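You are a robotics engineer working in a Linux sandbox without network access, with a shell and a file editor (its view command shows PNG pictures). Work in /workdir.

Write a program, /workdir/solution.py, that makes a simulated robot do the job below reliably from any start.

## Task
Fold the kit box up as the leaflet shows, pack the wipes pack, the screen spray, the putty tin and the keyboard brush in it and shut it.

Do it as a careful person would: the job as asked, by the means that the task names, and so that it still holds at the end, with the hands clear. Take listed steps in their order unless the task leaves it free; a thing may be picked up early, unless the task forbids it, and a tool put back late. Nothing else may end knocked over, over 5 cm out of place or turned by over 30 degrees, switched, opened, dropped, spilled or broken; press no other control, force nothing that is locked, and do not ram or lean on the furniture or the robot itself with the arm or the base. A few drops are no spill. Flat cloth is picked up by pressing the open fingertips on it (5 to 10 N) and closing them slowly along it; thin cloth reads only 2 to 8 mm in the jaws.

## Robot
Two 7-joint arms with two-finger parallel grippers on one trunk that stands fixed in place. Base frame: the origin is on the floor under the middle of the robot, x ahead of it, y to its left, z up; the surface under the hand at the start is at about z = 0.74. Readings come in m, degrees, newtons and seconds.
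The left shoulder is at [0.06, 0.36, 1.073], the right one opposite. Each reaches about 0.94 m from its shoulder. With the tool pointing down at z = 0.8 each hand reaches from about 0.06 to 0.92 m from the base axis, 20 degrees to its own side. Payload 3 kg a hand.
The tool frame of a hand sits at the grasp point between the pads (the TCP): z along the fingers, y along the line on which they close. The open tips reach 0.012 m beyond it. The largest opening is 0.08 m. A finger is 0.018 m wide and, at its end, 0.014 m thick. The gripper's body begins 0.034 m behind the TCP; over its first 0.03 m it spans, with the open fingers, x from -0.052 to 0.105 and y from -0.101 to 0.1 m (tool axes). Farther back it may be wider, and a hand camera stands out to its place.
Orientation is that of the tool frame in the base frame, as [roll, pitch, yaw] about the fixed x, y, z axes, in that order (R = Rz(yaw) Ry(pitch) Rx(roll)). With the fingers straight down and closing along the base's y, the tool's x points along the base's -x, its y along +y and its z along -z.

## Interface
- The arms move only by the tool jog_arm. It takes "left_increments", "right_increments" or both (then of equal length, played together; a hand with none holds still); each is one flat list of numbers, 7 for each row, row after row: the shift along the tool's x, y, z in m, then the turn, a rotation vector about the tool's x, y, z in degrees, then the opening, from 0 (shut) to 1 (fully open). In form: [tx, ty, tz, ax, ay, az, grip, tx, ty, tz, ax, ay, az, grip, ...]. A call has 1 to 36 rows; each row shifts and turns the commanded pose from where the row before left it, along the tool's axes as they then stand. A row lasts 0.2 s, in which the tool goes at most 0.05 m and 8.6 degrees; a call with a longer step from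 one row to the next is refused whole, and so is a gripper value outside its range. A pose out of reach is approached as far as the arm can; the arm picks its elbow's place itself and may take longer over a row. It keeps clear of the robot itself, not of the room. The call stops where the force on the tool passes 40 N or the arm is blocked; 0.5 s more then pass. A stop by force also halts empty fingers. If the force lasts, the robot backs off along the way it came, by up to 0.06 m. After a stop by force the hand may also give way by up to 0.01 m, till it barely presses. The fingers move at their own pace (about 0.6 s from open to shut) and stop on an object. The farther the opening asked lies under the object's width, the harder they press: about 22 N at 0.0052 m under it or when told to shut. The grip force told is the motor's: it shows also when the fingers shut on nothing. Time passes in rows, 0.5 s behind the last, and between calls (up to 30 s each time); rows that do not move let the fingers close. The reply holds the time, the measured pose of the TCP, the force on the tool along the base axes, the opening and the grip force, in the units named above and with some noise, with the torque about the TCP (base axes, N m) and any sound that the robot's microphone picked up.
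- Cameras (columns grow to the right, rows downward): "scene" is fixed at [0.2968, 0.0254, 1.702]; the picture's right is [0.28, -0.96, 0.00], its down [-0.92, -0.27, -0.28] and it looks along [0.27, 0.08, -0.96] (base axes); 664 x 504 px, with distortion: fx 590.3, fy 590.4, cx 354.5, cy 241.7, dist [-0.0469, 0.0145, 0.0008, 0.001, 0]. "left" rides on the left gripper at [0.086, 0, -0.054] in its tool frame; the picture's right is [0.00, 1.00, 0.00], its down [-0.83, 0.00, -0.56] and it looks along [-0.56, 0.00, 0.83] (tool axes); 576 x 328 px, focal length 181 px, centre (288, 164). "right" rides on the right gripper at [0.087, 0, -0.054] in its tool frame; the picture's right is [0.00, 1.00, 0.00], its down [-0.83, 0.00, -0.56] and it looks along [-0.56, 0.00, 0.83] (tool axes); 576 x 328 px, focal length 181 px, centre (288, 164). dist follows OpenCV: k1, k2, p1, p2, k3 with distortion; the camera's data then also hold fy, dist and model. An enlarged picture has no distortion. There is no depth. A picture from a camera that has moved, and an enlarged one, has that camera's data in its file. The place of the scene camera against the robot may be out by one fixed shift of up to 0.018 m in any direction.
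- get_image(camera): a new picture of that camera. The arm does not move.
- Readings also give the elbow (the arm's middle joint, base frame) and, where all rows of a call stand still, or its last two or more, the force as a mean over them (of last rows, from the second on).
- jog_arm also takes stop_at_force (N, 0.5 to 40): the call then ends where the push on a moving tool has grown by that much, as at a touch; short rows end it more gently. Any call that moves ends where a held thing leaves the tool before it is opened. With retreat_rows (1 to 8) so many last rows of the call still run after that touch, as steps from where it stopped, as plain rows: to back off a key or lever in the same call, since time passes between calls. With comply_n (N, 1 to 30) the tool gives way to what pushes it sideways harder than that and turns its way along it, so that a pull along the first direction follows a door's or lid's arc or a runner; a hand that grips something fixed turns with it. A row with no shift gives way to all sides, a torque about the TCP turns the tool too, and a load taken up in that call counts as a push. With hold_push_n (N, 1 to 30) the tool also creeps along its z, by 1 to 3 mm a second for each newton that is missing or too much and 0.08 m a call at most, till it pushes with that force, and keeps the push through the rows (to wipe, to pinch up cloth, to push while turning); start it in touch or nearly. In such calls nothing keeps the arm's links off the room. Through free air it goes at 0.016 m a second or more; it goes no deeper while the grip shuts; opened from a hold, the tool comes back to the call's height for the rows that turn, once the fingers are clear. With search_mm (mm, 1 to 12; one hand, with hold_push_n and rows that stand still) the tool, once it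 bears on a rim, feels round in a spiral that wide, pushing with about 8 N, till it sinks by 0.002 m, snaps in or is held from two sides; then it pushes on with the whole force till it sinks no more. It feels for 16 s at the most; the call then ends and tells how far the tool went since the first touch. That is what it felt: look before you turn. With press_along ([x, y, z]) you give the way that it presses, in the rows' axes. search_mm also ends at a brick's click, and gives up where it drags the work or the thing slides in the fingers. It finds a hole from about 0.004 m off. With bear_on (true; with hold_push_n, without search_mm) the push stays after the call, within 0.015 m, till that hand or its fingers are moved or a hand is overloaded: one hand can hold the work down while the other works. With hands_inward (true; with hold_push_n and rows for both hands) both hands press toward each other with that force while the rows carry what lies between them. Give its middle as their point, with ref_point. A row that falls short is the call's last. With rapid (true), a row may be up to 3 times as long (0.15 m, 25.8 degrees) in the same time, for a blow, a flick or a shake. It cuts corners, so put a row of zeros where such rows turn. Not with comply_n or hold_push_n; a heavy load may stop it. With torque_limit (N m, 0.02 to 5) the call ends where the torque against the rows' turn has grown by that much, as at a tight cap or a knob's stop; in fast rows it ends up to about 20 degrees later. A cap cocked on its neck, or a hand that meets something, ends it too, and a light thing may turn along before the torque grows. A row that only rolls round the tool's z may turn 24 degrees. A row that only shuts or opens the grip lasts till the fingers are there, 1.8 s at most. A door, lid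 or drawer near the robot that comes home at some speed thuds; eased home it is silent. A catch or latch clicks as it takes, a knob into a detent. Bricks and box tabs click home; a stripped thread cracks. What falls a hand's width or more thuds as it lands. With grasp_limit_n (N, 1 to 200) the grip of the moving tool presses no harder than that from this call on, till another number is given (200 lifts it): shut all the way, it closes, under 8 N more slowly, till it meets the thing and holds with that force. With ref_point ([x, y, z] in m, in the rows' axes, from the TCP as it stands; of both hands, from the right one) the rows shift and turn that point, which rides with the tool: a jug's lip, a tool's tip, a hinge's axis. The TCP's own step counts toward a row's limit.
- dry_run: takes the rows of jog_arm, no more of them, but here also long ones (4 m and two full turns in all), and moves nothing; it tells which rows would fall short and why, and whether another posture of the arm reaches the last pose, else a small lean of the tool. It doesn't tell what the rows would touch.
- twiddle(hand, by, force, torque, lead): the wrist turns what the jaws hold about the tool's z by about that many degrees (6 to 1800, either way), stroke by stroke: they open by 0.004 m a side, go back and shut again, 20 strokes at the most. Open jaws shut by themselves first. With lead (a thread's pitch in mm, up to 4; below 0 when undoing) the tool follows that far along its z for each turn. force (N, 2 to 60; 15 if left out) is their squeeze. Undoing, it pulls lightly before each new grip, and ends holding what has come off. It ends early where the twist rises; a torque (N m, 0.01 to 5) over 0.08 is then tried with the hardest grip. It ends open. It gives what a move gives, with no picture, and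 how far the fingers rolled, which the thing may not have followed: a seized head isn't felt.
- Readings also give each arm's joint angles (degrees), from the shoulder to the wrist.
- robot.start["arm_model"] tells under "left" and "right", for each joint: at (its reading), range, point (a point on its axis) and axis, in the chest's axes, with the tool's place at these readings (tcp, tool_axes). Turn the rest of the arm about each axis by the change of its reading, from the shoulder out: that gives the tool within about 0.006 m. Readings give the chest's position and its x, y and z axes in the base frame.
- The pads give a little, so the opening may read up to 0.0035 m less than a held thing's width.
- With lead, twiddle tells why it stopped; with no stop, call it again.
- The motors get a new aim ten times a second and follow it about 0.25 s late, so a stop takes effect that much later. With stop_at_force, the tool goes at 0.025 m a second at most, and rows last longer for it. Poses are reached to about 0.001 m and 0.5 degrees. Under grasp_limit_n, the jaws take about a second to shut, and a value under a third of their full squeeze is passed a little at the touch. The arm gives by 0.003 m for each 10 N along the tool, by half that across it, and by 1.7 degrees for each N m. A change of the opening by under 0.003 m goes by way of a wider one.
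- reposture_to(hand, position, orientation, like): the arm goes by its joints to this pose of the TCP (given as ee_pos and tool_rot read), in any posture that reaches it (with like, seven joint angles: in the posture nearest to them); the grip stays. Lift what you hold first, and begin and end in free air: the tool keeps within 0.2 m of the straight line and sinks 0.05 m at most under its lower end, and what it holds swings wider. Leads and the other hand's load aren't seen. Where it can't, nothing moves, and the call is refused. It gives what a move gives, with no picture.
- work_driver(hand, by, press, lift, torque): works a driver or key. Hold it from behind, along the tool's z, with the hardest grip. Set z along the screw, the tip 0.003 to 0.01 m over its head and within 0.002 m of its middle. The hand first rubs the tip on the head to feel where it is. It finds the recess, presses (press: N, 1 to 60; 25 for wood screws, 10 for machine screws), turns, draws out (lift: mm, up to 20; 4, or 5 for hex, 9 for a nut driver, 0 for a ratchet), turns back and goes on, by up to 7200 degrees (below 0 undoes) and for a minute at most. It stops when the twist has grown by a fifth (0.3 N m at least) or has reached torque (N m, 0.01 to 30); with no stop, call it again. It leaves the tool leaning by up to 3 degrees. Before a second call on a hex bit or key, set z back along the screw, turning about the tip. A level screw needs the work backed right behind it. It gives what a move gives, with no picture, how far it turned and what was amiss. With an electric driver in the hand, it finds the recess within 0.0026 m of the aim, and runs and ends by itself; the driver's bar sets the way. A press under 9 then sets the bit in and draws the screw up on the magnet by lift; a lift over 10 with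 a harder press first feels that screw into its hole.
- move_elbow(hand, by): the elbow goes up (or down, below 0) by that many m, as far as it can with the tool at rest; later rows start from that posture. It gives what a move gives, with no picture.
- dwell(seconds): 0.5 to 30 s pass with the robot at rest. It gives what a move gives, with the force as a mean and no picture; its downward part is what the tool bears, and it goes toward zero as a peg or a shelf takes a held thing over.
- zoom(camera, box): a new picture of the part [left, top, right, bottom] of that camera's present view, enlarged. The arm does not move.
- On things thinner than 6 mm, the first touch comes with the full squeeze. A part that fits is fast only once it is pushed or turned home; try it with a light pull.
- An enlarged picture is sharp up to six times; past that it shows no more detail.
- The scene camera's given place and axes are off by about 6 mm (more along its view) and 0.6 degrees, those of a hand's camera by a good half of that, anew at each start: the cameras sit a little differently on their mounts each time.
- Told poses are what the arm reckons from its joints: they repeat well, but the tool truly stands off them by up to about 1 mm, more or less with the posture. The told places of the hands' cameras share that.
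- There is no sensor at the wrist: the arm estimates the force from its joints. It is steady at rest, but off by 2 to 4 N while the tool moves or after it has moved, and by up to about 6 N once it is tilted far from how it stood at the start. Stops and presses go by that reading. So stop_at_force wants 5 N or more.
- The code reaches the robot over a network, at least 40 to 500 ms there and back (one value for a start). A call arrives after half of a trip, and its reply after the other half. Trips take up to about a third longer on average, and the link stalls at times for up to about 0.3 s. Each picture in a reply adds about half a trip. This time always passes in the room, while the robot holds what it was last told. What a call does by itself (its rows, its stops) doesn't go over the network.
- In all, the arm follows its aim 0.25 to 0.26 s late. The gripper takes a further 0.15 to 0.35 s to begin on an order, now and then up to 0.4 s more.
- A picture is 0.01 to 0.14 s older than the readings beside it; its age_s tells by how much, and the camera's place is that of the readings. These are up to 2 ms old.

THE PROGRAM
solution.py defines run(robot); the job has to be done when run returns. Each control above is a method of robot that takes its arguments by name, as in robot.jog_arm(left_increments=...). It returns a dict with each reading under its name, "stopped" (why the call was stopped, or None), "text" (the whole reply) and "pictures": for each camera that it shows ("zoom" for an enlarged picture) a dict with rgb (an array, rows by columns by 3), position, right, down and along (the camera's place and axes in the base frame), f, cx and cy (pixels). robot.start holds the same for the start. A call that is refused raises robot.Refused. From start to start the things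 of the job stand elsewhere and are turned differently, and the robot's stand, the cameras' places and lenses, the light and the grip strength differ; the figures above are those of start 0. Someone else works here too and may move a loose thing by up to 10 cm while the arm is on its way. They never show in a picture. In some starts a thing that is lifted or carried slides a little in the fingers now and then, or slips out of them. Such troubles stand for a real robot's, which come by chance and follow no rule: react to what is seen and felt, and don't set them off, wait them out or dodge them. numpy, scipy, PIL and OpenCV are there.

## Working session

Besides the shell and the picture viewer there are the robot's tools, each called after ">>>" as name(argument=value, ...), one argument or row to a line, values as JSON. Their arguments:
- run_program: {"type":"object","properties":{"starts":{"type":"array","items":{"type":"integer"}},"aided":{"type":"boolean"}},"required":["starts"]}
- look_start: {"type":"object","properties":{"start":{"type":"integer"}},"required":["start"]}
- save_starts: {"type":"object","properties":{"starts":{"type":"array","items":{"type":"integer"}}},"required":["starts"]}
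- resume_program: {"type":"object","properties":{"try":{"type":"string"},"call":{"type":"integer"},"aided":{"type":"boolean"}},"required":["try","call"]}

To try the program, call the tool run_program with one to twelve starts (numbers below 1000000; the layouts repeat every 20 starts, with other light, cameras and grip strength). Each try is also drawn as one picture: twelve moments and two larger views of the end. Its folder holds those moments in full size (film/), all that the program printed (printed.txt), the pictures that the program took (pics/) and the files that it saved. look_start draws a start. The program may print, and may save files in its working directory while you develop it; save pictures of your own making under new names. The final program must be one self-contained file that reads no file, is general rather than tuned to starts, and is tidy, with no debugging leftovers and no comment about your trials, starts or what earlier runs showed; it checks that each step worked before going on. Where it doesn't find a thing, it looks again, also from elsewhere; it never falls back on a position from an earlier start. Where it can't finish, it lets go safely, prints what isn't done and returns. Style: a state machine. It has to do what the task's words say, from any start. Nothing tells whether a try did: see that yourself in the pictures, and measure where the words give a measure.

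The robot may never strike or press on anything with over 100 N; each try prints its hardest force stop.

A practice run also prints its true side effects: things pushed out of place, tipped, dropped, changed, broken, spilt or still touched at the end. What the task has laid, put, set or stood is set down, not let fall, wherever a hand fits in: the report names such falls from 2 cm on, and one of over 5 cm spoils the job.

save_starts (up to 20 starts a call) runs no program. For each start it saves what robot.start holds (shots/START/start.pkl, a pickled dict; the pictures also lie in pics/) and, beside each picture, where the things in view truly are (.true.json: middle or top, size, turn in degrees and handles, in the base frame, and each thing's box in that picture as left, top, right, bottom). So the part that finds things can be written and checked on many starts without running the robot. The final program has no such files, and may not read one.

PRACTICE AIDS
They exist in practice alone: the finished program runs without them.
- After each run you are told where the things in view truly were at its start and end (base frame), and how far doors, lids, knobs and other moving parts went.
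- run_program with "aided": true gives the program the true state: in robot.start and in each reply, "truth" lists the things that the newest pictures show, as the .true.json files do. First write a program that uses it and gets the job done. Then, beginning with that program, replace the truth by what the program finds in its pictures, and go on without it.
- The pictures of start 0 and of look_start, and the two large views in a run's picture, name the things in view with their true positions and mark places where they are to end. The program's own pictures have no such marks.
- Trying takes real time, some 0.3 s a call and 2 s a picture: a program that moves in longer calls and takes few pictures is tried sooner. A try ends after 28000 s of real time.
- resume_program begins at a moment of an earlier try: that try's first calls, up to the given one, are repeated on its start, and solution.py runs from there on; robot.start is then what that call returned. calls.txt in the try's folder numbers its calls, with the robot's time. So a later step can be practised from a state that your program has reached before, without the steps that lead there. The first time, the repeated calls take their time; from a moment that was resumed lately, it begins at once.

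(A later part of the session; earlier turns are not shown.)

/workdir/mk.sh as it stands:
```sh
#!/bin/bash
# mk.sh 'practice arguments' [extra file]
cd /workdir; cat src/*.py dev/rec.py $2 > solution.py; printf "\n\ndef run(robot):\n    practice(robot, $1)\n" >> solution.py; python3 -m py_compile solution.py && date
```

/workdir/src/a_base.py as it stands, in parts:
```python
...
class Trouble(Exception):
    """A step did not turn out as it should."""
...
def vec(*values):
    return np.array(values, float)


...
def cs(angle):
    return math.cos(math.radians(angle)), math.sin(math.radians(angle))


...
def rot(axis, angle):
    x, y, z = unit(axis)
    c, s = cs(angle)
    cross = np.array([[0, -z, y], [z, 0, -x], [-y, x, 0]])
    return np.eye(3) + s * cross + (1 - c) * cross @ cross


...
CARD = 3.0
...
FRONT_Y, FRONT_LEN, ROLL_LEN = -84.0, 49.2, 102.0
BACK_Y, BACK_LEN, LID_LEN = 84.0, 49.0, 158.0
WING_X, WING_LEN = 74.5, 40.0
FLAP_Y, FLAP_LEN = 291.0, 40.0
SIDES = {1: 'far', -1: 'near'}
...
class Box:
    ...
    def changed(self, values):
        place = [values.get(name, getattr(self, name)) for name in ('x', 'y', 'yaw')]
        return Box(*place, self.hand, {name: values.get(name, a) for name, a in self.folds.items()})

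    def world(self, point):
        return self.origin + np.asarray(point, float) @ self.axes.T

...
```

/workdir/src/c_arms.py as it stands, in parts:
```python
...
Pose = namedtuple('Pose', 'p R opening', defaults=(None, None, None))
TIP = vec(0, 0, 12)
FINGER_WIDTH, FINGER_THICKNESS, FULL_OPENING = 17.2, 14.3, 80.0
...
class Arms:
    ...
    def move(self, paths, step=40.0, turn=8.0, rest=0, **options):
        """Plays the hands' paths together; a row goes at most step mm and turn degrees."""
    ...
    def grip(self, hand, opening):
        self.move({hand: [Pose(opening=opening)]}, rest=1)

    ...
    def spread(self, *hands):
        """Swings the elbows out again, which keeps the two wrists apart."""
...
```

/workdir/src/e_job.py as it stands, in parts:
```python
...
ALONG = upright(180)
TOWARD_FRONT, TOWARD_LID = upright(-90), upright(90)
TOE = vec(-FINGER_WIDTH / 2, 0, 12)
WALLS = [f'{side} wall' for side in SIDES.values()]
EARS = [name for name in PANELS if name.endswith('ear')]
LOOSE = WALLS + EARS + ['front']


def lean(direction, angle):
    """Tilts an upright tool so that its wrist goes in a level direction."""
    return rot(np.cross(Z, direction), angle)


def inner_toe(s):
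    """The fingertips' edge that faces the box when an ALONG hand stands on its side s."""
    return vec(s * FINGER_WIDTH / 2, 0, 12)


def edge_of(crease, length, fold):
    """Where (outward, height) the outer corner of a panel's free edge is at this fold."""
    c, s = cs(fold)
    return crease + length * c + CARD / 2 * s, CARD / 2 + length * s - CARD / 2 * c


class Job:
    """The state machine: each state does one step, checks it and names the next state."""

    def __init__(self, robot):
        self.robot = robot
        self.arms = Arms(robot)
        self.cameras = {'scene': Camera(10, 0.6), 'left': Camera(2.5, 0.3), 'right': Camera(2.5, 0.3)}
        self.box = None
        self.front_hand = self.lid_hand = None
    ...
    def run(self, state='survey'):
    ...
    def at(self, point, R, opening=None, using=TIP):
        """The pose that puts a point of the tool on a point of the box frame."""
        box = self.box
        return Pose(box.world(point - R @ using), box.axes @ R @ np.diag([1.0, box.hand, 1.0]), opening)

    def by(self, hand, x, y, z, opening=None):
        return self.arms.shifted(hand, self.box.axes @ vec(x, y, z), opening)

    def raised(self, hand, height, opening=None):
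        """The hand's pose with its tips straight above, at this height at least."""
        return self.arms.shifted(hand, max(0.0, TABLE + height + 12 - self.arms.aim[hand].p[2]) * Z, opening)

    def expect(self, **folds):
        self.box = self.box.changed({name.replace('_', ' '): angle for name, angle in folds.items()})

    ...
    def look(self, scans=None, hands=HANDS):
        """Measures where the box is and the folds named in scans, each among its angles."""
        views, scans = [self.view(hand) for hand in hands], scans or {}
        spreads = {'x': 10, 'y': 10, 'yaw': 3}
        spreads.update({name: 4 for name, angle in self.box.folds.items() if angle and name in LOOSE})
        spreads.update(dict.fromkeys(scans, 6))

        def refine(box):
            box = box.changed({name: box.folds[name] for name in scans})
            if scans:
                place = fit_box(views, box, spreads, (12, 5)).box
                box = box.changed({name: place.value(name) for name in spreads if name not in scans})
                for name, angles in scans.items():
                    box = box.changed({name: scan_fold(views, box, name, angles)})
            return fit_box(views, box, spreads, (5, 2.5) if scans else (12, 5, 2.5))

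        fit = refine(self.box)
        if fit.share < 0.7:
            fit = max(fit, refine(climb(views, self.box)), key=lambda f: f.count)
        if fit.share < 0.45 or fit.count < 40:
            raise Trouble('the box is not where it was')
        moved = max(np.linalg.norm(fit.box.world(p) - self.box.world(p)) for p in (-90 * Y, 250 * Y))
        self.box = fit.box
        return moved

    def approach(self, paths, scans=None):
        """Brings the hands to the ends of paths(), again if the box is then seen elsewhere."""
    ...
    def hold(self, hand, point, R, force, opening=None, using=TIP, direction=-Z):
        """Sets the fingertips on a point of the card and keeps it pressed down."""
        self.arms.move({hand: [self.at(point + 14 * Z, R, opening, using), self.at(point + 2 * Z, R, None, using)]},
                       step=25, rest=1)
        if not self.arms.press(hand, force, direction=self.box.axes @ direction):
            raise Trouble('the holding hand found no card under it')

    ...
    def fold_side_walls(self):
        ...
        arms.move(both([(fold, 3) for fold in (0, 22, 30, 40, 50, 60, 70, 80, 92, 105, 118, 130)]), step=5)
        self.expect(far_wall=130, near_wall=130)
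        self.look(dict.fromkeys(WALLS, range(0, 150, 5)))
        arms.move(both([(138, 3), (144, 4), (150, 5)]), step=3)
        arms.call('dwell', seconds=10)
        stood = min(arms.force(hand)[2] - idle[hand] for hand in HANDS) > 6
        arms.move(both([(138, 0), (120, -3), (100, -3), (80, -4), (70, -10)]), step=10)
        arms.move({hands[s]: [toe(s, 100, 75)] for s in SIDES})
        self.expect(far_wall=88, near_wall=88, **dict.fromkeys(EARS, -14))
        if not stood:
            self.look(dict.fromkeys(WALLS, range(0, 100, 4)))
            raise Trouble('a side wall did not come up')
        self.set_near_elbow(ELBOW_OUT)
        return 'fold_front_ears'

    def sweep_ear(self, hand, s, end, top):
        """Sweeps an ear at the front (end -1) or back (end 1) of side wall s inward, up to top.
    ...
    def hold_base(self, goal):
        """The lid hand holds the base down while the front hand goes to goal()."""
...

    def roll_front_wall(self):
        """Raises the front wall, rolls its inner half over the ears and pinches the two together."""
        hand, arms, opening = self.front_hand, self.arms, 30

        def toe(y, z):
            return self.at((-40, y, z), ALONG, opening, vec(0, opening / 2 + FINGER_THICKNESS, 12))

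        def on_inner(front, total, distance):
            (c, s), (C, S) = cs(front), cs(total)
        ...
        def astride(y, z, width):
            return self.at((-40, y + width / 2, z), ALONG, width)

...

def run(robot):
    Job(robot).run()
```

View /workdir/tmp/a.png

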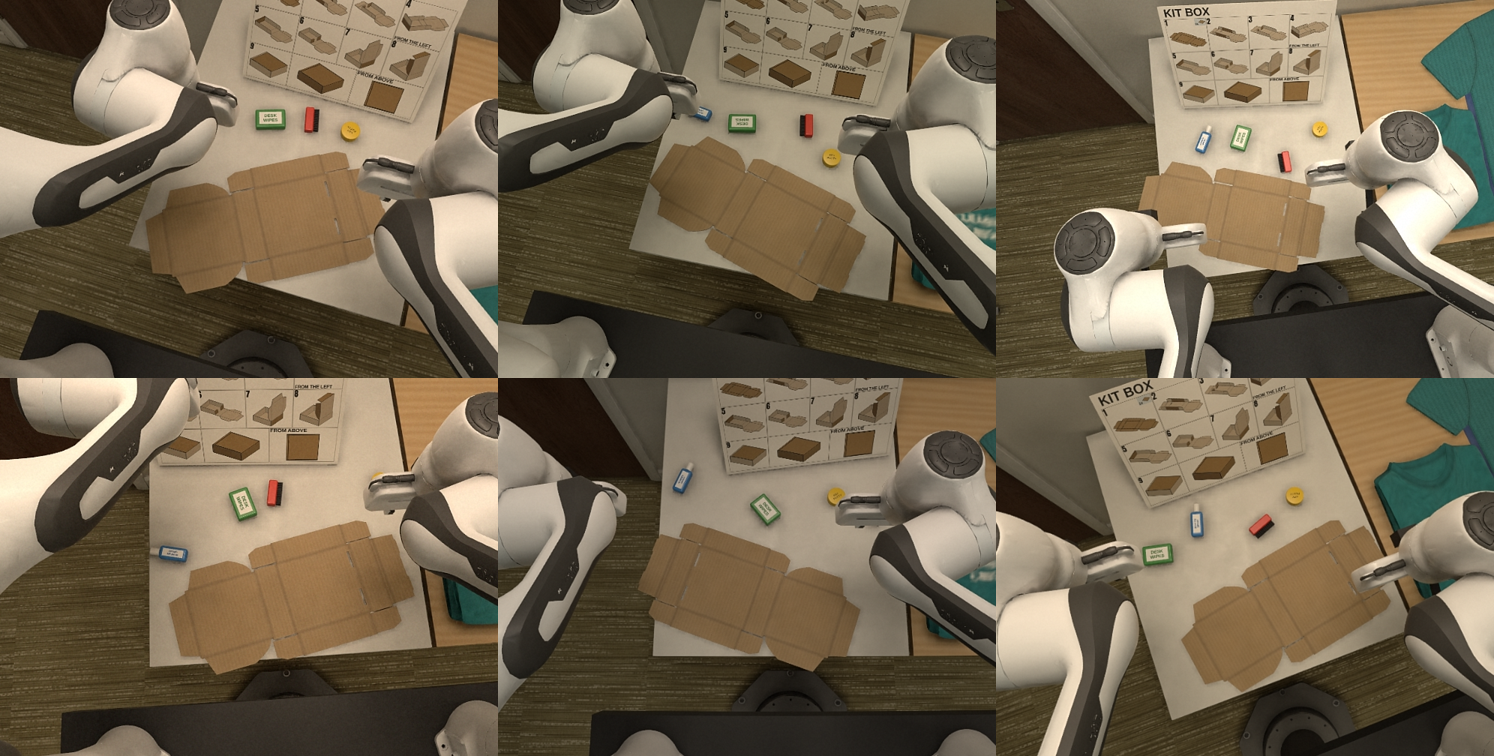

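```bash
cd /workdir && python3 - <<'E'
p='src/e_job.py'; s=open(p).read()
a=s.index("    def roll_front_wall"); b=s.index("def run(robot)")
s=s[:a]+'''    def astride(self, y, z, opening, tilt=0.0):
        """The front hand astride the front wall, with the tip of its outer pad at (y, z)."""
        return self.at((-42, y, z), lean(-Y, tilt) @ ALONG, opening, vec(0, -opening / 2, 12))

    def roll_front_wall(self):
        """One finger raises the front wall and rolls its inner half over the ears; the other backs the wall."""
        hand, arms, opening = self.front_hand, self.arms, 44

        def toe(y, z, tilt=0.0):
            return self.at((-42, y, z), lean(-Y, tilt) @ ALONG, opening, vec(0, opening / 2 + FINGER_THICKNESS, 12))

        def at_edge(front, total):
            y, z = outside(FRONT_LEN, front, total, 55)
            return toe(FRONT_Y - y - 1.8, z - 13.3)

        def on_face(front, total, tilt):
            y, z = outside(FRONT_LEN, front, total, 41, -0.3)
            return toe(FRONT_Y - y, z, tilt)

        self.hold_base(lambda: toe(-205, 50))
        arms.spread(hand)
        arms.move({hand: [toe(-198, 18)]}, step=25)
        arms.move({hand: [at_edge(*a) for a in ((14, 21), (20, 35), (24, 50), (26, 65), (26, 80), (26, 95), (26, 108))]},
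                  step=10)
        arms.move({hand: [on_face(*a) for a in ((45, 118, 0), (60, 130, 0), (72, 146, 5), (80, 160, 12), (86, 168, 16))]},
                  step=8)
        arms.move({hand: [self.astride(*a) for a in ((-93, 44, 38, 16), (-86, 45, 30, 16), (-86, 40, 30, 12),
                                                     (-86, 34, 30, 8), (-86, 25, 30, 4), (-86, 16, 30), (-86, 14, 22))]},
                  step=3)
        self.expect(**dict.fromkeys(LOCKED, 90))
        return 'lock_front_wall'

    def lock_front_wall(self):
        """Pinches the rolled wall lower and lower until its two tabs click into their slots."""
        hand, arms, clicks = self.front_hand, self.arms, self.arms.clicks
        for z in (14, 10, 8, 8, 8):
            width = arms.opening(hand)
            arms.move({hand: [self.astride(-86, z, width + 4)]}, step=3, rest=1)
            arms.move({hand: [self.astride(-88, z, max(9, width - 6))._replace(opening=0)]}, step=3, rest=2)
            if arms.clicks >= clicks + 2:
                break
        arms.move({hand: [self.astride(-94, 9, 26)]}, rest=1)
        arms.move({hand: [self.astride(-94, 70, 26), self.at((0, RIM_Y, 70), TOWARD_FRONT, FULL_OPENING)]})
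        self.hold(hand, vec(0, RIM_Y, RIM_Z), TOWARD_FRONT, 22)
        arms.move({hand: [self.by(hand, 0, 0, 20)]}, step=10)
        if arms.clicks < clicks + 2:
            raise Trouble('the tabs did not click')
        return 'fold_back_ears'

    def hold_front_wall(self, goal, force):
        """The front hand stands on the front wall, leaning out of the way, while the lid hand goes to goal()."""
        front, lid = self.front_hand, self.lid_hand
        point, R = vec(0, -86, 51), lean(-Y, 33) @ TOWARD_FRONT
        self.holding = False
        self.arms.move({lid: [self.raised(lid, 80)]}, step=20)
        self.approach(lambda: {front: [self.at(point + 40 * Z, R, FULL_OPENING)], lid: [goal()]})
        self.hold(front, point, R, force)

    def fold_back_ears(self):
        hand, ears = self.lid_hand, {s: f'{side} back ear' for s, side in SIDES.items()}
        self.hold_front_wall(lambda: self.at((0, 150, 130), TOWARD_LID, 30), 22)
        for s, ear in ears.items():
            if self.box.folds[ear] < 75:
                self.sweep_ear(hand, s, 1, 176)
        self.arms.move({hand: [self.at((0, 170, 130), TOWARD_LID)],
                        self.front_hand: [self.raised(self.front_hand, 90)]}, step=25)
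        self.look(dict.fromkeys(ears.values(), range(-30, 105, 5)))
        if min(self.box.folds[ear] for ear in ears.values()) < 65:
            raise Trouble('a back ear still sticks out')
        return 'start_lid_flaps'

    def pinch_front_wall(self, hand, others):
        """Takes the tray by its front wall, while the other hand goes to others()."""
        arms = self.arms
        self.approach(lambda: {hand: [self.at((0, RIM_Y, 85), ALONG, 30)], **others()})
        arms.move({hand: [self.at((0, RIM_Y, 70), ALONG), self.at((0, RIM_Y, 26), ALONG)]}, step=20)
        arms.grip(hand, 0)
        if not 6 < arms.opening(hand) < 14:
            raise Trouble('the fingers missed the front wall')
        return arms.aim[hand]

    def release(self, hand):
        self.arms.grip(hand, 30)
        self.arms.move({hand: [self.raised(hand, 90)]}, step=25)

    def tipped(self, pose, pivot, axis, angle, share=1.0):
        """A pose carried round a level axis of the box frame; the tool turns by a share of the angle."""
        centre, axis = self.box.world(pivot), self.box.hand * self.box.axes @ axis
        return Pose(centre + rot(axis, angle) @ (pose.p - centre), rot(axis, angle * share) @ pose.R, pose.opening)

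    def start_lid_flaps(self):
        """Breaks the creases of both wings and the flap: each is pinned while the tray is tipped toward it."""
        front, lid, arms = self.front_hand, self.lid_hand, self.arms
        flat = [name for name in LID_FLAPS if self.box.folds[name] < 9]
        home = self.pinch_front_wall(front, lambda: {lid: [self.at((0, 220, 110), ALONG, 60)]})

        def lever(pin, R, opening, heel, outward, tip):
            arms.move({lid: [self.at(pin + 55 * Z, R, opening, heel)]})
            arms.spread(lid)
            self.hold(lid, pin, R, 28, using=heel, direction=R[:, 2])
            arms.move({front: [tip(a) for a in (10, 20, 30, 40, 50)]}, step=25, rest=2)
            arms.move({front: [tip(a) for a in (40, 30, 21)]}, step=25, rest=1)
            arms.move({lid: [self.by(lid, *(3 * outward + 10 * Z)), self.by(lid, *(8 * outward + 60 * Z))]}, step=10)
            arms.move({front: [tip(a) for a in (10, 0)]}, step=25, rest=1)

        def pitched(angle):
            back = self.tipped(self.at((0, 108, 1.5), ALONG, None, 0 * TIP), (0, FLAP_Y, 1.5), -X, angle)
            pose = self.tipped(home, (0, 108, 1.5), -X, max(0.6 * angle, angle - 14))
            return pose._replace(p=pose.p + back.p - self.box.world((0, 108, 1.5)))

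        for s, side in SIDES.items():
            if f'{side} wing' in flat:
                lever(vec(s * 94, 220, CARD), lean(s * X, 22 if s > 0 else 8) @ ALONG, 60, inner_toe(-s), s * X,
                      lambda angle: self.tipped(home, (s * WING_X, 0, 1.5), s * Y, angle, 0.8))
        if 'flap' in flat:
            lever(vec(0, 312, CARD), lean(Y, 10) @ TOWARD_LID, 70, TOE * (-1, 1, 1), Y, pitched)
        self.release(front)
        arms.move({lid: [self.at((0, 300, 130), TOWARD_LID)]})
        self.expect(**dict.fromkeys(flat, 16))
        self.look(dict.fromkeys(flat, range(0, 40, 3)))
        if min(self.box.folds[name] for name in LID_FLAPS) < 8:
            raise Trouble('a wing or the flap still lies flat')
        return 'crease_lid_flaps'

    def crease_lid_flaps(self):
        """Creases the far wing and the flap till they stay square, and the near wing so that it springs out.

        That spring against the side wall is what keeps the lid shut.
        """
        front, lid, arms = self.front_hand, self.lid_hand, self.arms
        self.approach(lambda: {front: [self.at((0, 20, 100), TOWARD_FRONT, 60), self.at((0, 150, 80), TOWARD_FRONT)],
                               lid: [self.at((0, 330, 100), lean(Y, 22) @ TOWARD_LID, FULL_OPENING)]})
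        self.hold(front, vec(0, 150, CARD), TOWARD_FRONT, 32)

        def crease(name, top, reach, tilt, lowest, finger):
            def behind(fold, squeeze):
                x, z = edge_of(0, reach, fold)
                if fold >= 90 - tilt:
                    c, s = cs(fold)
                    x, z = edge_of(0, reach - 8, fold)
                    return finger(x - squeeze * s, z + squeeze * c)
                low = max(lowest, z - 8)
                return finger(x - (z - low) * math.tan(math.radians(tilt)) - squeeze, low)

            start, rest = min(self.box.folds[name], 80), 0.55 * top
            arms.move({lid: [finger(reach + 10, 60), behind(start - 2, -10)]}, step=25)
            arms.move({lid: [behind(a, 5 if a < 80 else 3.5) for a in (start - 2, *range(25, top, 15), top) if a >= start - 2]},
                      step=8, rest=15 if name == 'flap' else 4)
            arms.move({lid: [behind(a, -5) for a in np.linspace(top - 20, rest - 30, 4)] + [finger(reach - 5, 62)]}, step=15)
            self.box = self.box.changed({name: rest})

        for s, side in SIDES.items():
            if self.box.folds[f'{side} wing'] < CREASED[f'{side} wing']:
                crease(f'{side} wing', 170 if s > 0 else 100, 38.2, 5, 4, lambda out, z: self.at(
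                    (s * (WING_X + out), 255, z), lean(s * X, 5) @ lean(Y, 22) @ TOWARD_LID, FULL_OPENING, vec(0, s * 40, 12)))
        if self.box.folds['flap'] < CREASED['flap']:
            crease('flap', 170, FLAP_LEN, 15, 5.5,
                   lambda out, z: self.at((0, FLAP_Y + out, z), lean(Y, 15) @ TOWARD_LID, 40, TOE))
        arms.move({front: [self.by(front, 0, 0, 15), self.raised(front, 100)], lid: [self.raised(lid, 110)]}, step=20)
        self.look(dict.fromkeys(LID_FLAPS, range(0, 110, 4)))
        if any(self.box.folds[name] < least for name, least in CREASED.items()):
            raise Trouble('a wing or the flap did not stay up')
        return 'raise_back_wall'

    def raise_back_wall(self):
        """Tips the tray onto its back, which creases the back wall and leaves the lid off the table."""
        front, lid, arms = self.front_hand, self.lid_hand, self.arms
        arms.move({front: [self.at((0, -100, 130), TOWARD_FRONT)], lid: [self.at((0, 220, 130), ALONG, 30)]})
        home = self.pinch_front_wall(lid, lambda: {front: [self.at((0, -300, 200), TOWARD_FRONT)]})
        arms.move({lid: [self.tipped(home, (0, BACK_Y, 1.5), -X, a, 1 + 2 / a) for a in range(10, 91, 10)]}, rest=15)
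        arms.move({lid: [self.tipped(home, (0, BACK_Y, 1.5), -X, a) for a in range(80, -1, -10)]}, rest=1)
        self.release(lid)
        self.expect(back=35)
        arms.move({lid: [self.at((0, -20, 200), ALONG), self.at((0, 100, 230), ALONG)],
                   front: [self.at((0, -180, 160), TOWARD_FRONT)]})
        self.look({'back': range(0, 60, 3)})
        if self.box.folds['back'] < 20:
            raise Trouble('the back wall did not stay up')
        return 'shut_lid'

    def shut_lid(self):
        """One finger lifts the lid from behind and the other tucks the near wing in as it comes down."""
        front, lid, arms = self.front_hand, self.lid_hand, self.arms

        def behind(back, fold, reach, x, tilt, roll=21.7):
            y, z = outside(BACK_LEN, back, back + fold, reach, 1.5 - FULL_OPENING * cs(roll)[1])
            R = rot((0, *cs(back + fold)), roll) @ lean(Y, tilt) @ TOWARD_LID
            return self.at((x, BACK_Y + y, z), R, FULL_OPENING, TOE - FULL_OPENING / 2 * Y)

        low = self.box.folds['back'] - 5
        arms.move({lid: [self.at((0, 100, 230), ALONG)]})
        self.hold_front_wall(lambda: self.at((0, 320, 230), TOWARD_LID, FULL_OPENING), 28)
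        arms.move({lid: [behind(low, 0, 190, -118, 42), behind(low, 0, 147, -118, 42)]})
        arms.spread(lid)
        arms.move({lid: [behind(*a) for a in ((44, 1, 147, -118, 42), (58, 2, 145, -118, 45), (72, 4, 140, -118, 50),
                                              (85, 6, 135, -118, 56), (87, 6, 100, -118, 56),
                                              (90, 15, 100, -118, 60), (90, 30, 100, -118, 60))]}, step=25)
        arms.move({lid: [behind(90, 30, 100, -70, 60)]}, step=10, rest=1)
        arms.move({lid: [behind(90, fold, 100, -70, 90 - fold) for fold in (45, 55, 65)]}, step=10, stop_at_force=12)
        arms.move({lid: [behind(90, 65, 100, -85, 25, roll) for roll in (12, 0)]}, step=10)
        arms.move({lid: [behind(90, fold, 100, -85, 15, 0) for fold in (70, 75, 80, 85, 90)]}, step=5, rest=1)
        arms.move({lid: [self.by(lid, 0, 0, 10)]}, step=4)
        arms.move({lid: [self.by(lid, 0, 30, 100)], front: [self.by(front, 0, -3, 8), self.by(front, 0, -60, 80)]}, step=20)
        return 'done'


'''+s[b:]
s=s.replace('''class Job:''','''def outside(first_length, first, total, reach, offset=CARD / 2):
    """(outward, height) of a point off the outer face of a panel that hangs on a first, folded one."""
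    (c, s), (C, S) = cs(first), cs(total)
    return first_length * c + reach * C + offset * S, CARD / 2 + first_length * s + reach * S - offset * C


class Job:''')
s=s.replace("LOOSE = WALLS + EARS + ['front']\n","""LOCKED = WALLS + ['far front ear', 'near front ear', 'front', 'rim', 'inner']
LID_FLAPS = ['far wing', 'near wing', 'flap']
CREASED = {'far wing': 75, 'near wing': 30, 'flap': 80}
RIM_Y, RIM_Z = -81.0, 52.0
""")
s=s.replace("""        spreads.update({name: 4 for name, angle in self.box.folds.items() if angle and name in LOOSE})""","""        locked = LOCKED if self.box.folds['inner'] == 90 else ['rim', 'inner']
        spreads.update({name: 4 for name, angle in self.box.folds.items() if angle and name not in locked})""")
s=s.replace("**dict.fromkeys(EARS, -14)","**dict.fromkeys(EARS, -16)")
open(p,'w').write(s)
E
grep -n "on_face(front, total, tilt)" -A3 src/e_job.py; ./mk.sh "resume='070_start1', state='roll_front_wall', verbose=False"
```

```text
380:        def on_face(front, total, tilt):
381-            y, z = outside(FRONT_LEN, front, total, 41, -0.3)
382-            return toe(FRONT_Y - y, z, tilt)
383-
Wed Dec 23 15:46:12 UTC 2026
```

```bash
cd /workdir; ls; ls src dev tmp | head -150; wc -l src/*.py; cat mk.sh
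```

```text
__pycache__
dev
mk.sh
pics
runs
shots
solution.py
src
start0
tmp
dev:
e1.py
e10.py
e11.py
e12.py
e13.py
e14.py
e15.py
e16.py
e17.py
e18.py
e19.py
e2.py
e20.py
e21.py
e22.py
e23.py
e24.py
e25.py
e26.py
e27.py
e28.py
e29.py
e3.py
e30.py
e31.py
e32.py
e33.py
e34.py
e35.py
e36.py
e37.py
e4.py
e5.py
e6.py
e7.py
e8.py
e9.py
lib0.py
mock.py
mockjob.py
rec.py
x1.py
x2.py
x3.py
x4.py

src:
a_base.py
b_vision.py
c_arms.py
e_job.py

tmp:
a.png
b.png
cl.py
ev.py
felt.py
geo.py
ik.py
k1.py
k2.py
k3.py
k4.py
lay.py
lk.py
m0.png
m1.png
m2.png
m3.png
mont.py
p.sh
pack.py
pack2.py
q.sh
rect.py
sw.py
t1.py
t10.py
t11.py
t12.py
t2.py
t3.py
t4.py
t5.py
t6.py
t7.py
t8.py
t9.py
top.py
truth.pkl
tx.py
v1.py
v2.py
  167 src/a_base.py
  220 src/b_vision.py
  193 src/c_arms.py
  572 src/e_job.py
 1152 total
#!/bin/bash
# mk.sh 'practice arguments' [extra file]
cd /workdir; cat src/*.py dev/rec.py $2 > solution.py; printf "\n\ndef run(robot):\n    practice(robot, $1)\n" >> solution.py; python3 -m py_compile solution.py && date
```

```bash
cd /workdir; cat src/a_base.py src/b_vision.py
```

```text
"""Folds the kit box, packs the wipes, spray, putty and brush into it and shuts it.

Lengths are in mm and angles in degrees. In the box frame the origin lies on the table under the
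middle of the base, y runs toward the lid, x away from the robot and z up.
"""
import math
import re
from collections import namedtuple

import cv2
import numpy as np
from scipy.optimize import least_squares
from scipy.spatial.transform import Rotation

HANDS = ('left', 'right')
TABLE = 740.0
X, Y, Z = np.eye(3)


class Trouble(Exception):
    """A step did not turn out as it should."""


# ---------------------------------------------------------------------------------- geometry

def vec(*values):
    return np.array(values, float)


def unit(v):
    return np.asarray(v, float) / np.linalg.norm(v)


def cs(angle):
    return math.cos(math.radians(angle)), math.sin(math.radians(angle))


def wrap(angle, period=360.0):
    return (angle + period / 2) % period - period / 2


def rot(axis, angle):
    x, y, z = unit(axis)
    c, s = cs(angle)
    cross = np.array([[0, -z, y], [z, 0, -x], [-y, x, 0]])
    return np.eye(3) + s * cross + (1 - c) * cross @ cross


def from_rotvec(v):
    return Rotation.from_rotvec(v, degrees=True).as_matrix()


def to_rotvec(R):
    return Rotation.from_matrix(R).as_rotvec(degrees=True)


def upright(heading):
    """Tool axes with the fingers straight down and the camera toward the heading."""
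    return rot(Z, heading) @ np.diag([1.0, -1.0, -1.0])


# ------------------------------------------------------------------------------- the blank

CARD = 3.0
SIDE_X, SIDE_LEN, EAR_Y = 78.8, 49.5, 80.7
FRONT_Y, FRONT_LEN, ROLL_LEN = -84.0, 49.2, 102.0
BACK_Y, BACK_LEN, LID_LEN = 84.0, 49.0, 158.0
WING_X, WING_LEN = 74.5, 40.0
FLAP_Y, FLAP_LEN = 291.0, 40.0
SIDES = {1: 'far', -1: 'near'}

Panel = namedtuple('Panel', 'parent crease outward outline')


def blank_panels():
    """The panels of the flat blank, parents first."""
    def panel(parent, crease, outward, outline):
        return Panel(parent, vec(*crease, CARD / 2), vec(*outward, 0), np.array(outline, float))

    def both_halves(half):
        return half + [(-x, y) for x, y in reversed(half)]

    panels = {
        'base': panel(None, (0, 0), (0, 1), both_halves([(SIDE_X, FRONT_Y), (SIDE_X, BACK_Y)])),
        'front': panel('base', (0, FRONT_Y), (0, -1), both_halves([(80, FRONT_Y), (80, -133.2)])),
        'rim': panel('front', (0, -133.2), (0, -1), both_halves([(77, -133.2), (77, -139.9)])),
        'inner': panel('rim', (0, -139.9), (0, -1), both_halves([(76.5, -139.9), (73, -187)])),
        'back': panel('base', (0, BACK_Y), (0, 1), both_halves([(78, BACK_Y), (78, 133)])),
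        'lid': panel('back', (0, 133), (0, 1), both_halves([(WING_X, 133), (WING_X, FLAP_Y)])),
        'flap': panel('lid', (0, FLAP_Y), (0, 1), both_halves([(69.5, FLAP_Y), (58, 331)])),
    }
    for s, side in SIDES.items():
        def half(points):
            return [(s * x, y) for x, y in points]

        wall = f'{side} wall'
        panels[wall] = panel('base', (s * SIDE_X, 0), (s, 0), half(
            [(SIDE_X, -EAR_Y), (128.3, -EAR_Y), (128.3, EAR_Y), (SIDE_X, EAR_Y)]))
        panels[f'{side} front ear'] = panel(wall, (0, -EAR_Y), (0, -1), half(
            [(81.5, -EAR_Y), (126.4, -EAR_Y), (126.4, -120), (116.5, -140), (81.5, -140)]))
        panels[f'{side} back ear'] = panel(wall, (0, EAR_Y), (0, 1), half(
            [(81.5, EAR_Y), (126.2, EAR_Y), (126.2, 116.5), (116, 136.5), (81.5, 136.5)]))
        panels[f'{side} wing'] = panel('lid', (s * WING_X, 0), (s, 0), half(
            [(WING_X, 139.3), (90.5, 147.5), (100, 158), (108, 171), (114.7, 186), (114.7, 269.5), (WING_X, 284.5)]))
        panels[f'{side} tab'] = panel('inner', (0, -187), (0, -1), half(
            [(26, -187), (60, -187), (58, -190), (28, -190)]))
    return panels


PANELS = blank_panels()


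class Box:
    """Where the box is believed to be and how far each crease is folded."""

    def __init__(self, x, y, yaw, hand=1, folds=None):
        self.x, self.y, self.yaw, self.hand = x, y, yaw, hand
        self.folds = dict(folds or dict.fromkeys(PANELS, 0.0))
        self.origin = vec(x, y, TABLE)
        self.axes = rot(Z, yaw) @ np.diag([1.0, hand, 1.0])

    def value(self, name):
        return self.folds[name] if name in PANELS else getattr(self, name)

    def changed(self, values):
        place = [values.get(name, getattr(self, name)) for name in ('x', 'y', 'yaw')]
        return Box(*place, self.hand, {name: values.get(name, a) for name, a in self.folds.items()})

    def world(self, point):
        return self.origin + np.asarray(point, float) @ self.axes.T

    def local(self, point):
        return (np.asarray(point, float) - self.origin) @ self.axes

    def placements(self):
        """For each panel the turn and shift that take it from the flat blank into the room."""
        placed = {'base': (self.axes, self.origin)}
        for name, panel in PANELS.items():
            if panel.parent:
                R, p = placed[panel.parent]
                fold = rot((panel.outward[1], -panel.outward[0], 0), self.folds[name])
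                placed[name] = (R @ fold, p + R @ (panel.crease - fold @ panel.crease))
        return placed

    def solids(self, names=PANELS):
        """The corners of each panel in the room."""
        placed = self.placements()
        return [SLABS[name] @ placed[name][0].T + placed[name][1] for name in names]


def prism(outline, height):
    return np.array([(x, y, z) for z in (0, height) for x, y in outline], float)


def rim_samples(outline, spacing=5.0):
    """Points along an outline, each with the direction of its edge."""
    points, directions = [], []
    for a, b in zip(outline, np.roll(outline, -1, axis=0)):
        count = int(np.linalg.norm(b - a) / spacing)
        for i in range(count):
            points.append(vec(*(a + (b - a) * (i + 0.5) / count), 0))
            directions.append(vec(*unit(b - a), 0))
    return np.array(points), np.array(directions)


SLABS = {name: prism(panel.outline, CARD) for name, panel in PANELS.items()}
RIMS = {name: rim_samples(panel.outline) for name, panel in PANELS.items()}


# ------------------------------------------------------------------------------------ vision

def sample(image, uv):
    uv = uv.astype(np.float32)
    return cv2.remap(image, uv[..., 0], uv[..., 1], cv2.INTER_LINEAR)


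class Camera:
    """What is known of one camera beyond its data sheet: its mounting error and its white."""

    def __init__(self, shift_sigma, turn_sigma):
        self.sigma = vec(shift_sigma, shift_sigma, 2 * shift_sigma, *[turn_sigma] * 3)
        self.mount = np.zeros(6)
        self.white = None


class View:
    """A picture with its camera's place."""

    def __init__(self, picture, camera, robot_parts=()):
        self.camera = camera
        self.told = (np.array(picture['position']) * 1000,
                     np.column_stack([picture[axis] for axis in ('right', 'down', 'along')]))
        self.focal = vec(picture['f'], picture.get('fy') or picture['f'])
        self.centre = vec(picture['cx'], picture['cy']) - 0.5
        self.dist = picture.get('dist')
        self.raw = cv2.GaussianBlur(picture['rgb'].astype(np.float32), (0, 0), 0.7)
        self.shape = self.raw.shape[:2]
        self.free = self.mask_robot(robot_parts)
        if camera.white is None:
            camera.white = self.guess_white()
        self.balance()

    def guess_white(self):
        """The colour of the table: that of the bright pixels which are least tinged."""
        pixels = self.raw[::3, ::3].reshape(-1, 3) + 1
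        pixels = pixels[pixels.min(1) > np.percentile(pixels.min(1), 85)]
        tinge = pixels[:, 0] / pixels[:, 2]
        white = np.median(pixels[tinge <= np.percentile(tinge, 60)], axis=0)
        return white / white[1]

    def balance(self):
        """Derives the measures of how much each pixel looks like card."""
        self.rgb = self.raw / self.camera.white.astype(np.float32)
        r, g, b = np.moveaxis(self.rgb + 4, 2, 0)
        self.brown = r - g
        red, yellow = np.log(r / g), np.log(g / b)
        card = np.minimum((red - 0.085) / 0.03, (yellow - 0.11) / 0.05)
        card = np.minimum(card, np.minimum((0.42 - red) / 0.05, (0.8 - yellow) / 0.1))
        self.card = np.clip(card, -1, 1) * self.free * np.clip((g - 15) / 15, 0, 1)

    def place(self, mount=None):
        mount = self.camera.mount if mount is None else mount
        p, R = self.told
        return p + R @ mount[:3], R @ from_rotvec(mount[3:])

    def project(self, points, place=None):
        p, R = place or self.place()
        local = (points - p) @ R
        xy = local[..., :2] / np.maximum(local[..., 2:], 10)
        if self.dist is not None:
            k1, k2, p1, p2, k3 = self.dist
            xy = np.clip(xy, -1.5, 1.5)
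            x, y = xy[..., 0], xy[..., 1]
            r2 = x * x + y * y
            radial = 1 + r2 * (k1 + r2 * (k2 + r2 * k3))
            xy = np.stack([x * radial + 2 * p1 * x * y + p2 * (r2 + 2 * x * x),
                           y * radial + p1 * (r2 + 2 * y * y) + 2 * p2 * x * y], -1)
        return xy * self.focal + self.centre

    def silhouette(self, solids):
        """Mask of the pixels that these convex solids cover."""
        mask, place = np.zeros(self.shape, np.uint8), self.place()
        for corners in solids:
            if ((corners - place[0]) @ place[1][:, 2]).max() > 15:
                uv = np.clip(self.project(corners, place), -4000, 4000)
                cv2.fillConvexPoly(mask, cv2.convexHull((uv * 8).astype(np.int32)), 1, shift=3)
        return mask

    def mask_robot(self, parts):
        """1 where the robot does not hide the room."""
        p, R = self.place()
        cube = np.array([(x, y, z) for x in (-1, 1) for y in (-1, 1) for z in (-0.4, 0.4)]) @ R.T
        solids = []
        for a, b, radius in parts:
            centres = np.linspace(a, b, 6)
            centres = centres[(centres - p) @ R[:, 2] > radius + 10]
            if len(centres):
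                solids.append((centres[[0, -1], None] + cube * radius).reshape(-1, 3))
        return 1 - self.silhouette(solids).astype(np.float32)

    def overlap(self, box):
        """How well the box's outline covers the card in the picture."""
        return float((self.card * self.silhouette(box.solids())).sum())

    def edge_matches(self, box, reach):
        """Pairs points on the box's outline with the card's edge, within reach mm of them."""
        place, placed, outline = self.place(), box.placements(), self.silhouette(box.solids())
        steps, matches = np.linspace(-1, 1, 25), {}
        for name, (points, directions) in RIMS.items():
            R, p = placed[name]
            room = points @ R.T + p
            bottom, top = self.project(room, place), self.project(room + CARD * R[:, 2], place)
            normal = (self.project(room + directions @ R.T, place) - bottom)[:, ::-1] * (1, -1)
            normal /= np.linalg.norm(normal, axis=1, keepdims=True) + 1e-9
            middle = self.project(SLABS[name].mean(0) @ R.T + p, place)
            normal *= np.sign((((bottom + top) / 2 - middle) * normal).sum(1))[:, None]
            upper = ((top - bottom) * normal).sum(1) > 0
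            uv = np.where(upper[:, None], top, bottom)
            depth = (room - place[0]) @ place[1][:, 2]
            scale = self.focal[0] / np.maximum(depth, 30)
            span = np.maximum(reach * scale, 3.0)
            line = uv[:, None] + normal[:, None] * (span[:, None] * steps)[..., None]
            covered = sample(outline, line)
            usable = ((depth > 30) & (covered[:, -4:].max(1) == 0) & (covered[:, :4].min(1) == 1)
                      & (sample(self.free, line).min(1) > 0.99))
            brown, card = sample(self.brown, line), sample(self.card, line)
            drop = brown[:, :-4] - brown[:, 4:]
            peak = drop.argmax(1)
            weight = np.maximum(drop - 0.5 * drop.max(1, keepdims=True), 0)
            weight *= abs(np.arange(drop.shape[1]) - peak[:, None]) <= 6
            offset = (weight * steps[2:-2]).sum(1) / (weight.sum(1) + 1e-9) * span
            found = usable & (card[:, :3].mean(1) > 0.3) & (card[:, -3:].mean(1) < 0.1)
            if usable.any():
                matches[name] = Match((points + np.outer(upper, CARD * Z))[found], normal[found],
                                      ((uv * normal).sum(1) + offset)[found], scale[found], usable.sum())
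        return matches

    def from_above(self, image, xs, ys, height=0.0):
        """An image of this view laid flat on a level plane; rows run along x, columns along y."""
        grid = np.stack([*np.meshgrid(xs, ys, indexing='ij'), np.full((len(xs), len(ys)), TABLE + height)], -1)
        p, R = self.place()
        ahead = (grid - p) @ R[:, 2] > 20
        return sample(image, np.where(ahead[..., None], self.project(grid), -10))


Match = namedtuple('Match', 'points normals targets scales sought')
Fit = namedtuple('Fit', 'box share count')


def fit_box(views, box, spreads, reaches=(8, 4, 2.5), cameras=()):
    """Fits the values named in spreads (each with its prior spread), and these cameras' mounts."""
    names = list(spreads)
    prior = vec(*[box.value(n) for n in names], *[0] * (6 * len(cameras)))
    sigma = np.concatenate([list(spreads.values())] + [camera.sigma for camera in cameras])
    state = np.concatenate([prior[:len(names)]] + [camera.mount for camera in cameras])

    def misses(values):
        placed = box.changed(dict(zip(names, values))).placements()
        mounts = dict(zip(cameras, values[len(names):].reshape(-1, 6)))
        result = []
        for view, matches in zip(views, found):
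            room = np.concatenate([m.points @ placed[n][0].T + placed[n][1] for n, m in matches.items()])
            normals, targets, scales = (np.concatenate([m[i] for m in matches.values()]) for i in (1, 2, 3))
            uv = view.project(room, view.place(mounts.get(view.camera)))
            result.append(((uv * normals).sum(1) - targets) / np.minimum(scales, 1.5))
        return np.concatenate(result)

    for reach in reaches:
        found = [view.edge_matches(box, reach) for view in views]
        views, found = [v for v, m in zip(views, found) if m], [m for m in found if m]
        if not views or len(misses(state)) < 20:
            return Fit(box, 0.0, 0)

        def residuals(values):
            miss = misses(values)
            return np.r_[miss / (1 + (miss / (reach / 4)) ** 2) ** 0.35, (values - prior) / sigma]

        state = least_squares(residuals, state, x_scale=sigma, max_nfev=12).x
        box = box.changed(dict(zip(names, state)))
        for camera, mount in zip(cameras, state[len(names):].reshape(-1, 6)):
            camera.mount = mount
    count = int((abs(misses(state)) < 1.5).sum())
    return Fit(box, count / sum(m.sought for matches in found for m in matches.values()), count)


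def scan_fold(views, box, name, angles):
    """The angle of one crease that best explains the views; among equals, the expected one."""
    angles = np.array(angles, float)
    scores = np.array([sum(view.overlap(box.changed({name: a})) for view in views) for a in angles])
    return float(angles[np.argmax(scores - 0.5 * abs(angles - box.folds[name]))])


def search_box(view, folds, hand=None, cell=4.0):
    """Finds the box anywhere on the table by matching its footprint with the card in view."""
    xs, ys = np.arange(50, 1150, cell), np.arange(-700, 700, cell)
    card = view.from_above(view.card, xs, ys)
    size, best = int(380 / cell), (-np.inf,)
    for yaw in range(-90, 90, 4):
        for sign in (hand,) if hand else (1, -1):
            inside = np.zeros((2 * size + 1,) * 2, np.uint8)
            for corners in Box(0, 0, yaw, sign, folds).solids():
                cv2.fillConvexPoly(inside, cv2.convexHull(np.int32(np.round(corners[:, 1::-1] / cell) + size)), 1)
            border = cv2.dilate(inside, np.ones((11, 11), np.uint8)) - inside
            score = cv2.filter2D(card, -1, inside - np.float32(2.5) * border, borderType=cv2.BORDER_CONSTANT)
            i, j = np.unravel_index(score.argmax(), score.shape)
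            best = max(best, (score[i, j], xs[i], ys[j], yaw, sign))
    return Box(*best[1:], folds)


def climb(views, box):
    """Shifts and turns the box step by step to where its outline covers the most card."""
    def score(candidate):
        return sum(view.overlap(candidate) for view in views)

    best = score(box)
    for size in (24, 12, 6, 3):
        for _ in range(8):
            c, s = cs(box.yaw)
            swing = math.radians(size / 4) * 80 * box.hand
            steps = [(size * c, size * s, 0), (-size * s, size * c, 0), (swing * c, swing * s, size / 4)]
            trials = [box.changed({'x': box.x + k * x, 'y': box.y + k * y, 'yaw': box.yaw + k * yaw})
                      for x, y, yaw in steps for k in (1, -1)]
            scores = [score(trial) for trial in trials]
            if max(scores) <= best:
                break
            best, box = max(scores), trials[int(np.argmax(scores))]
    return box
```

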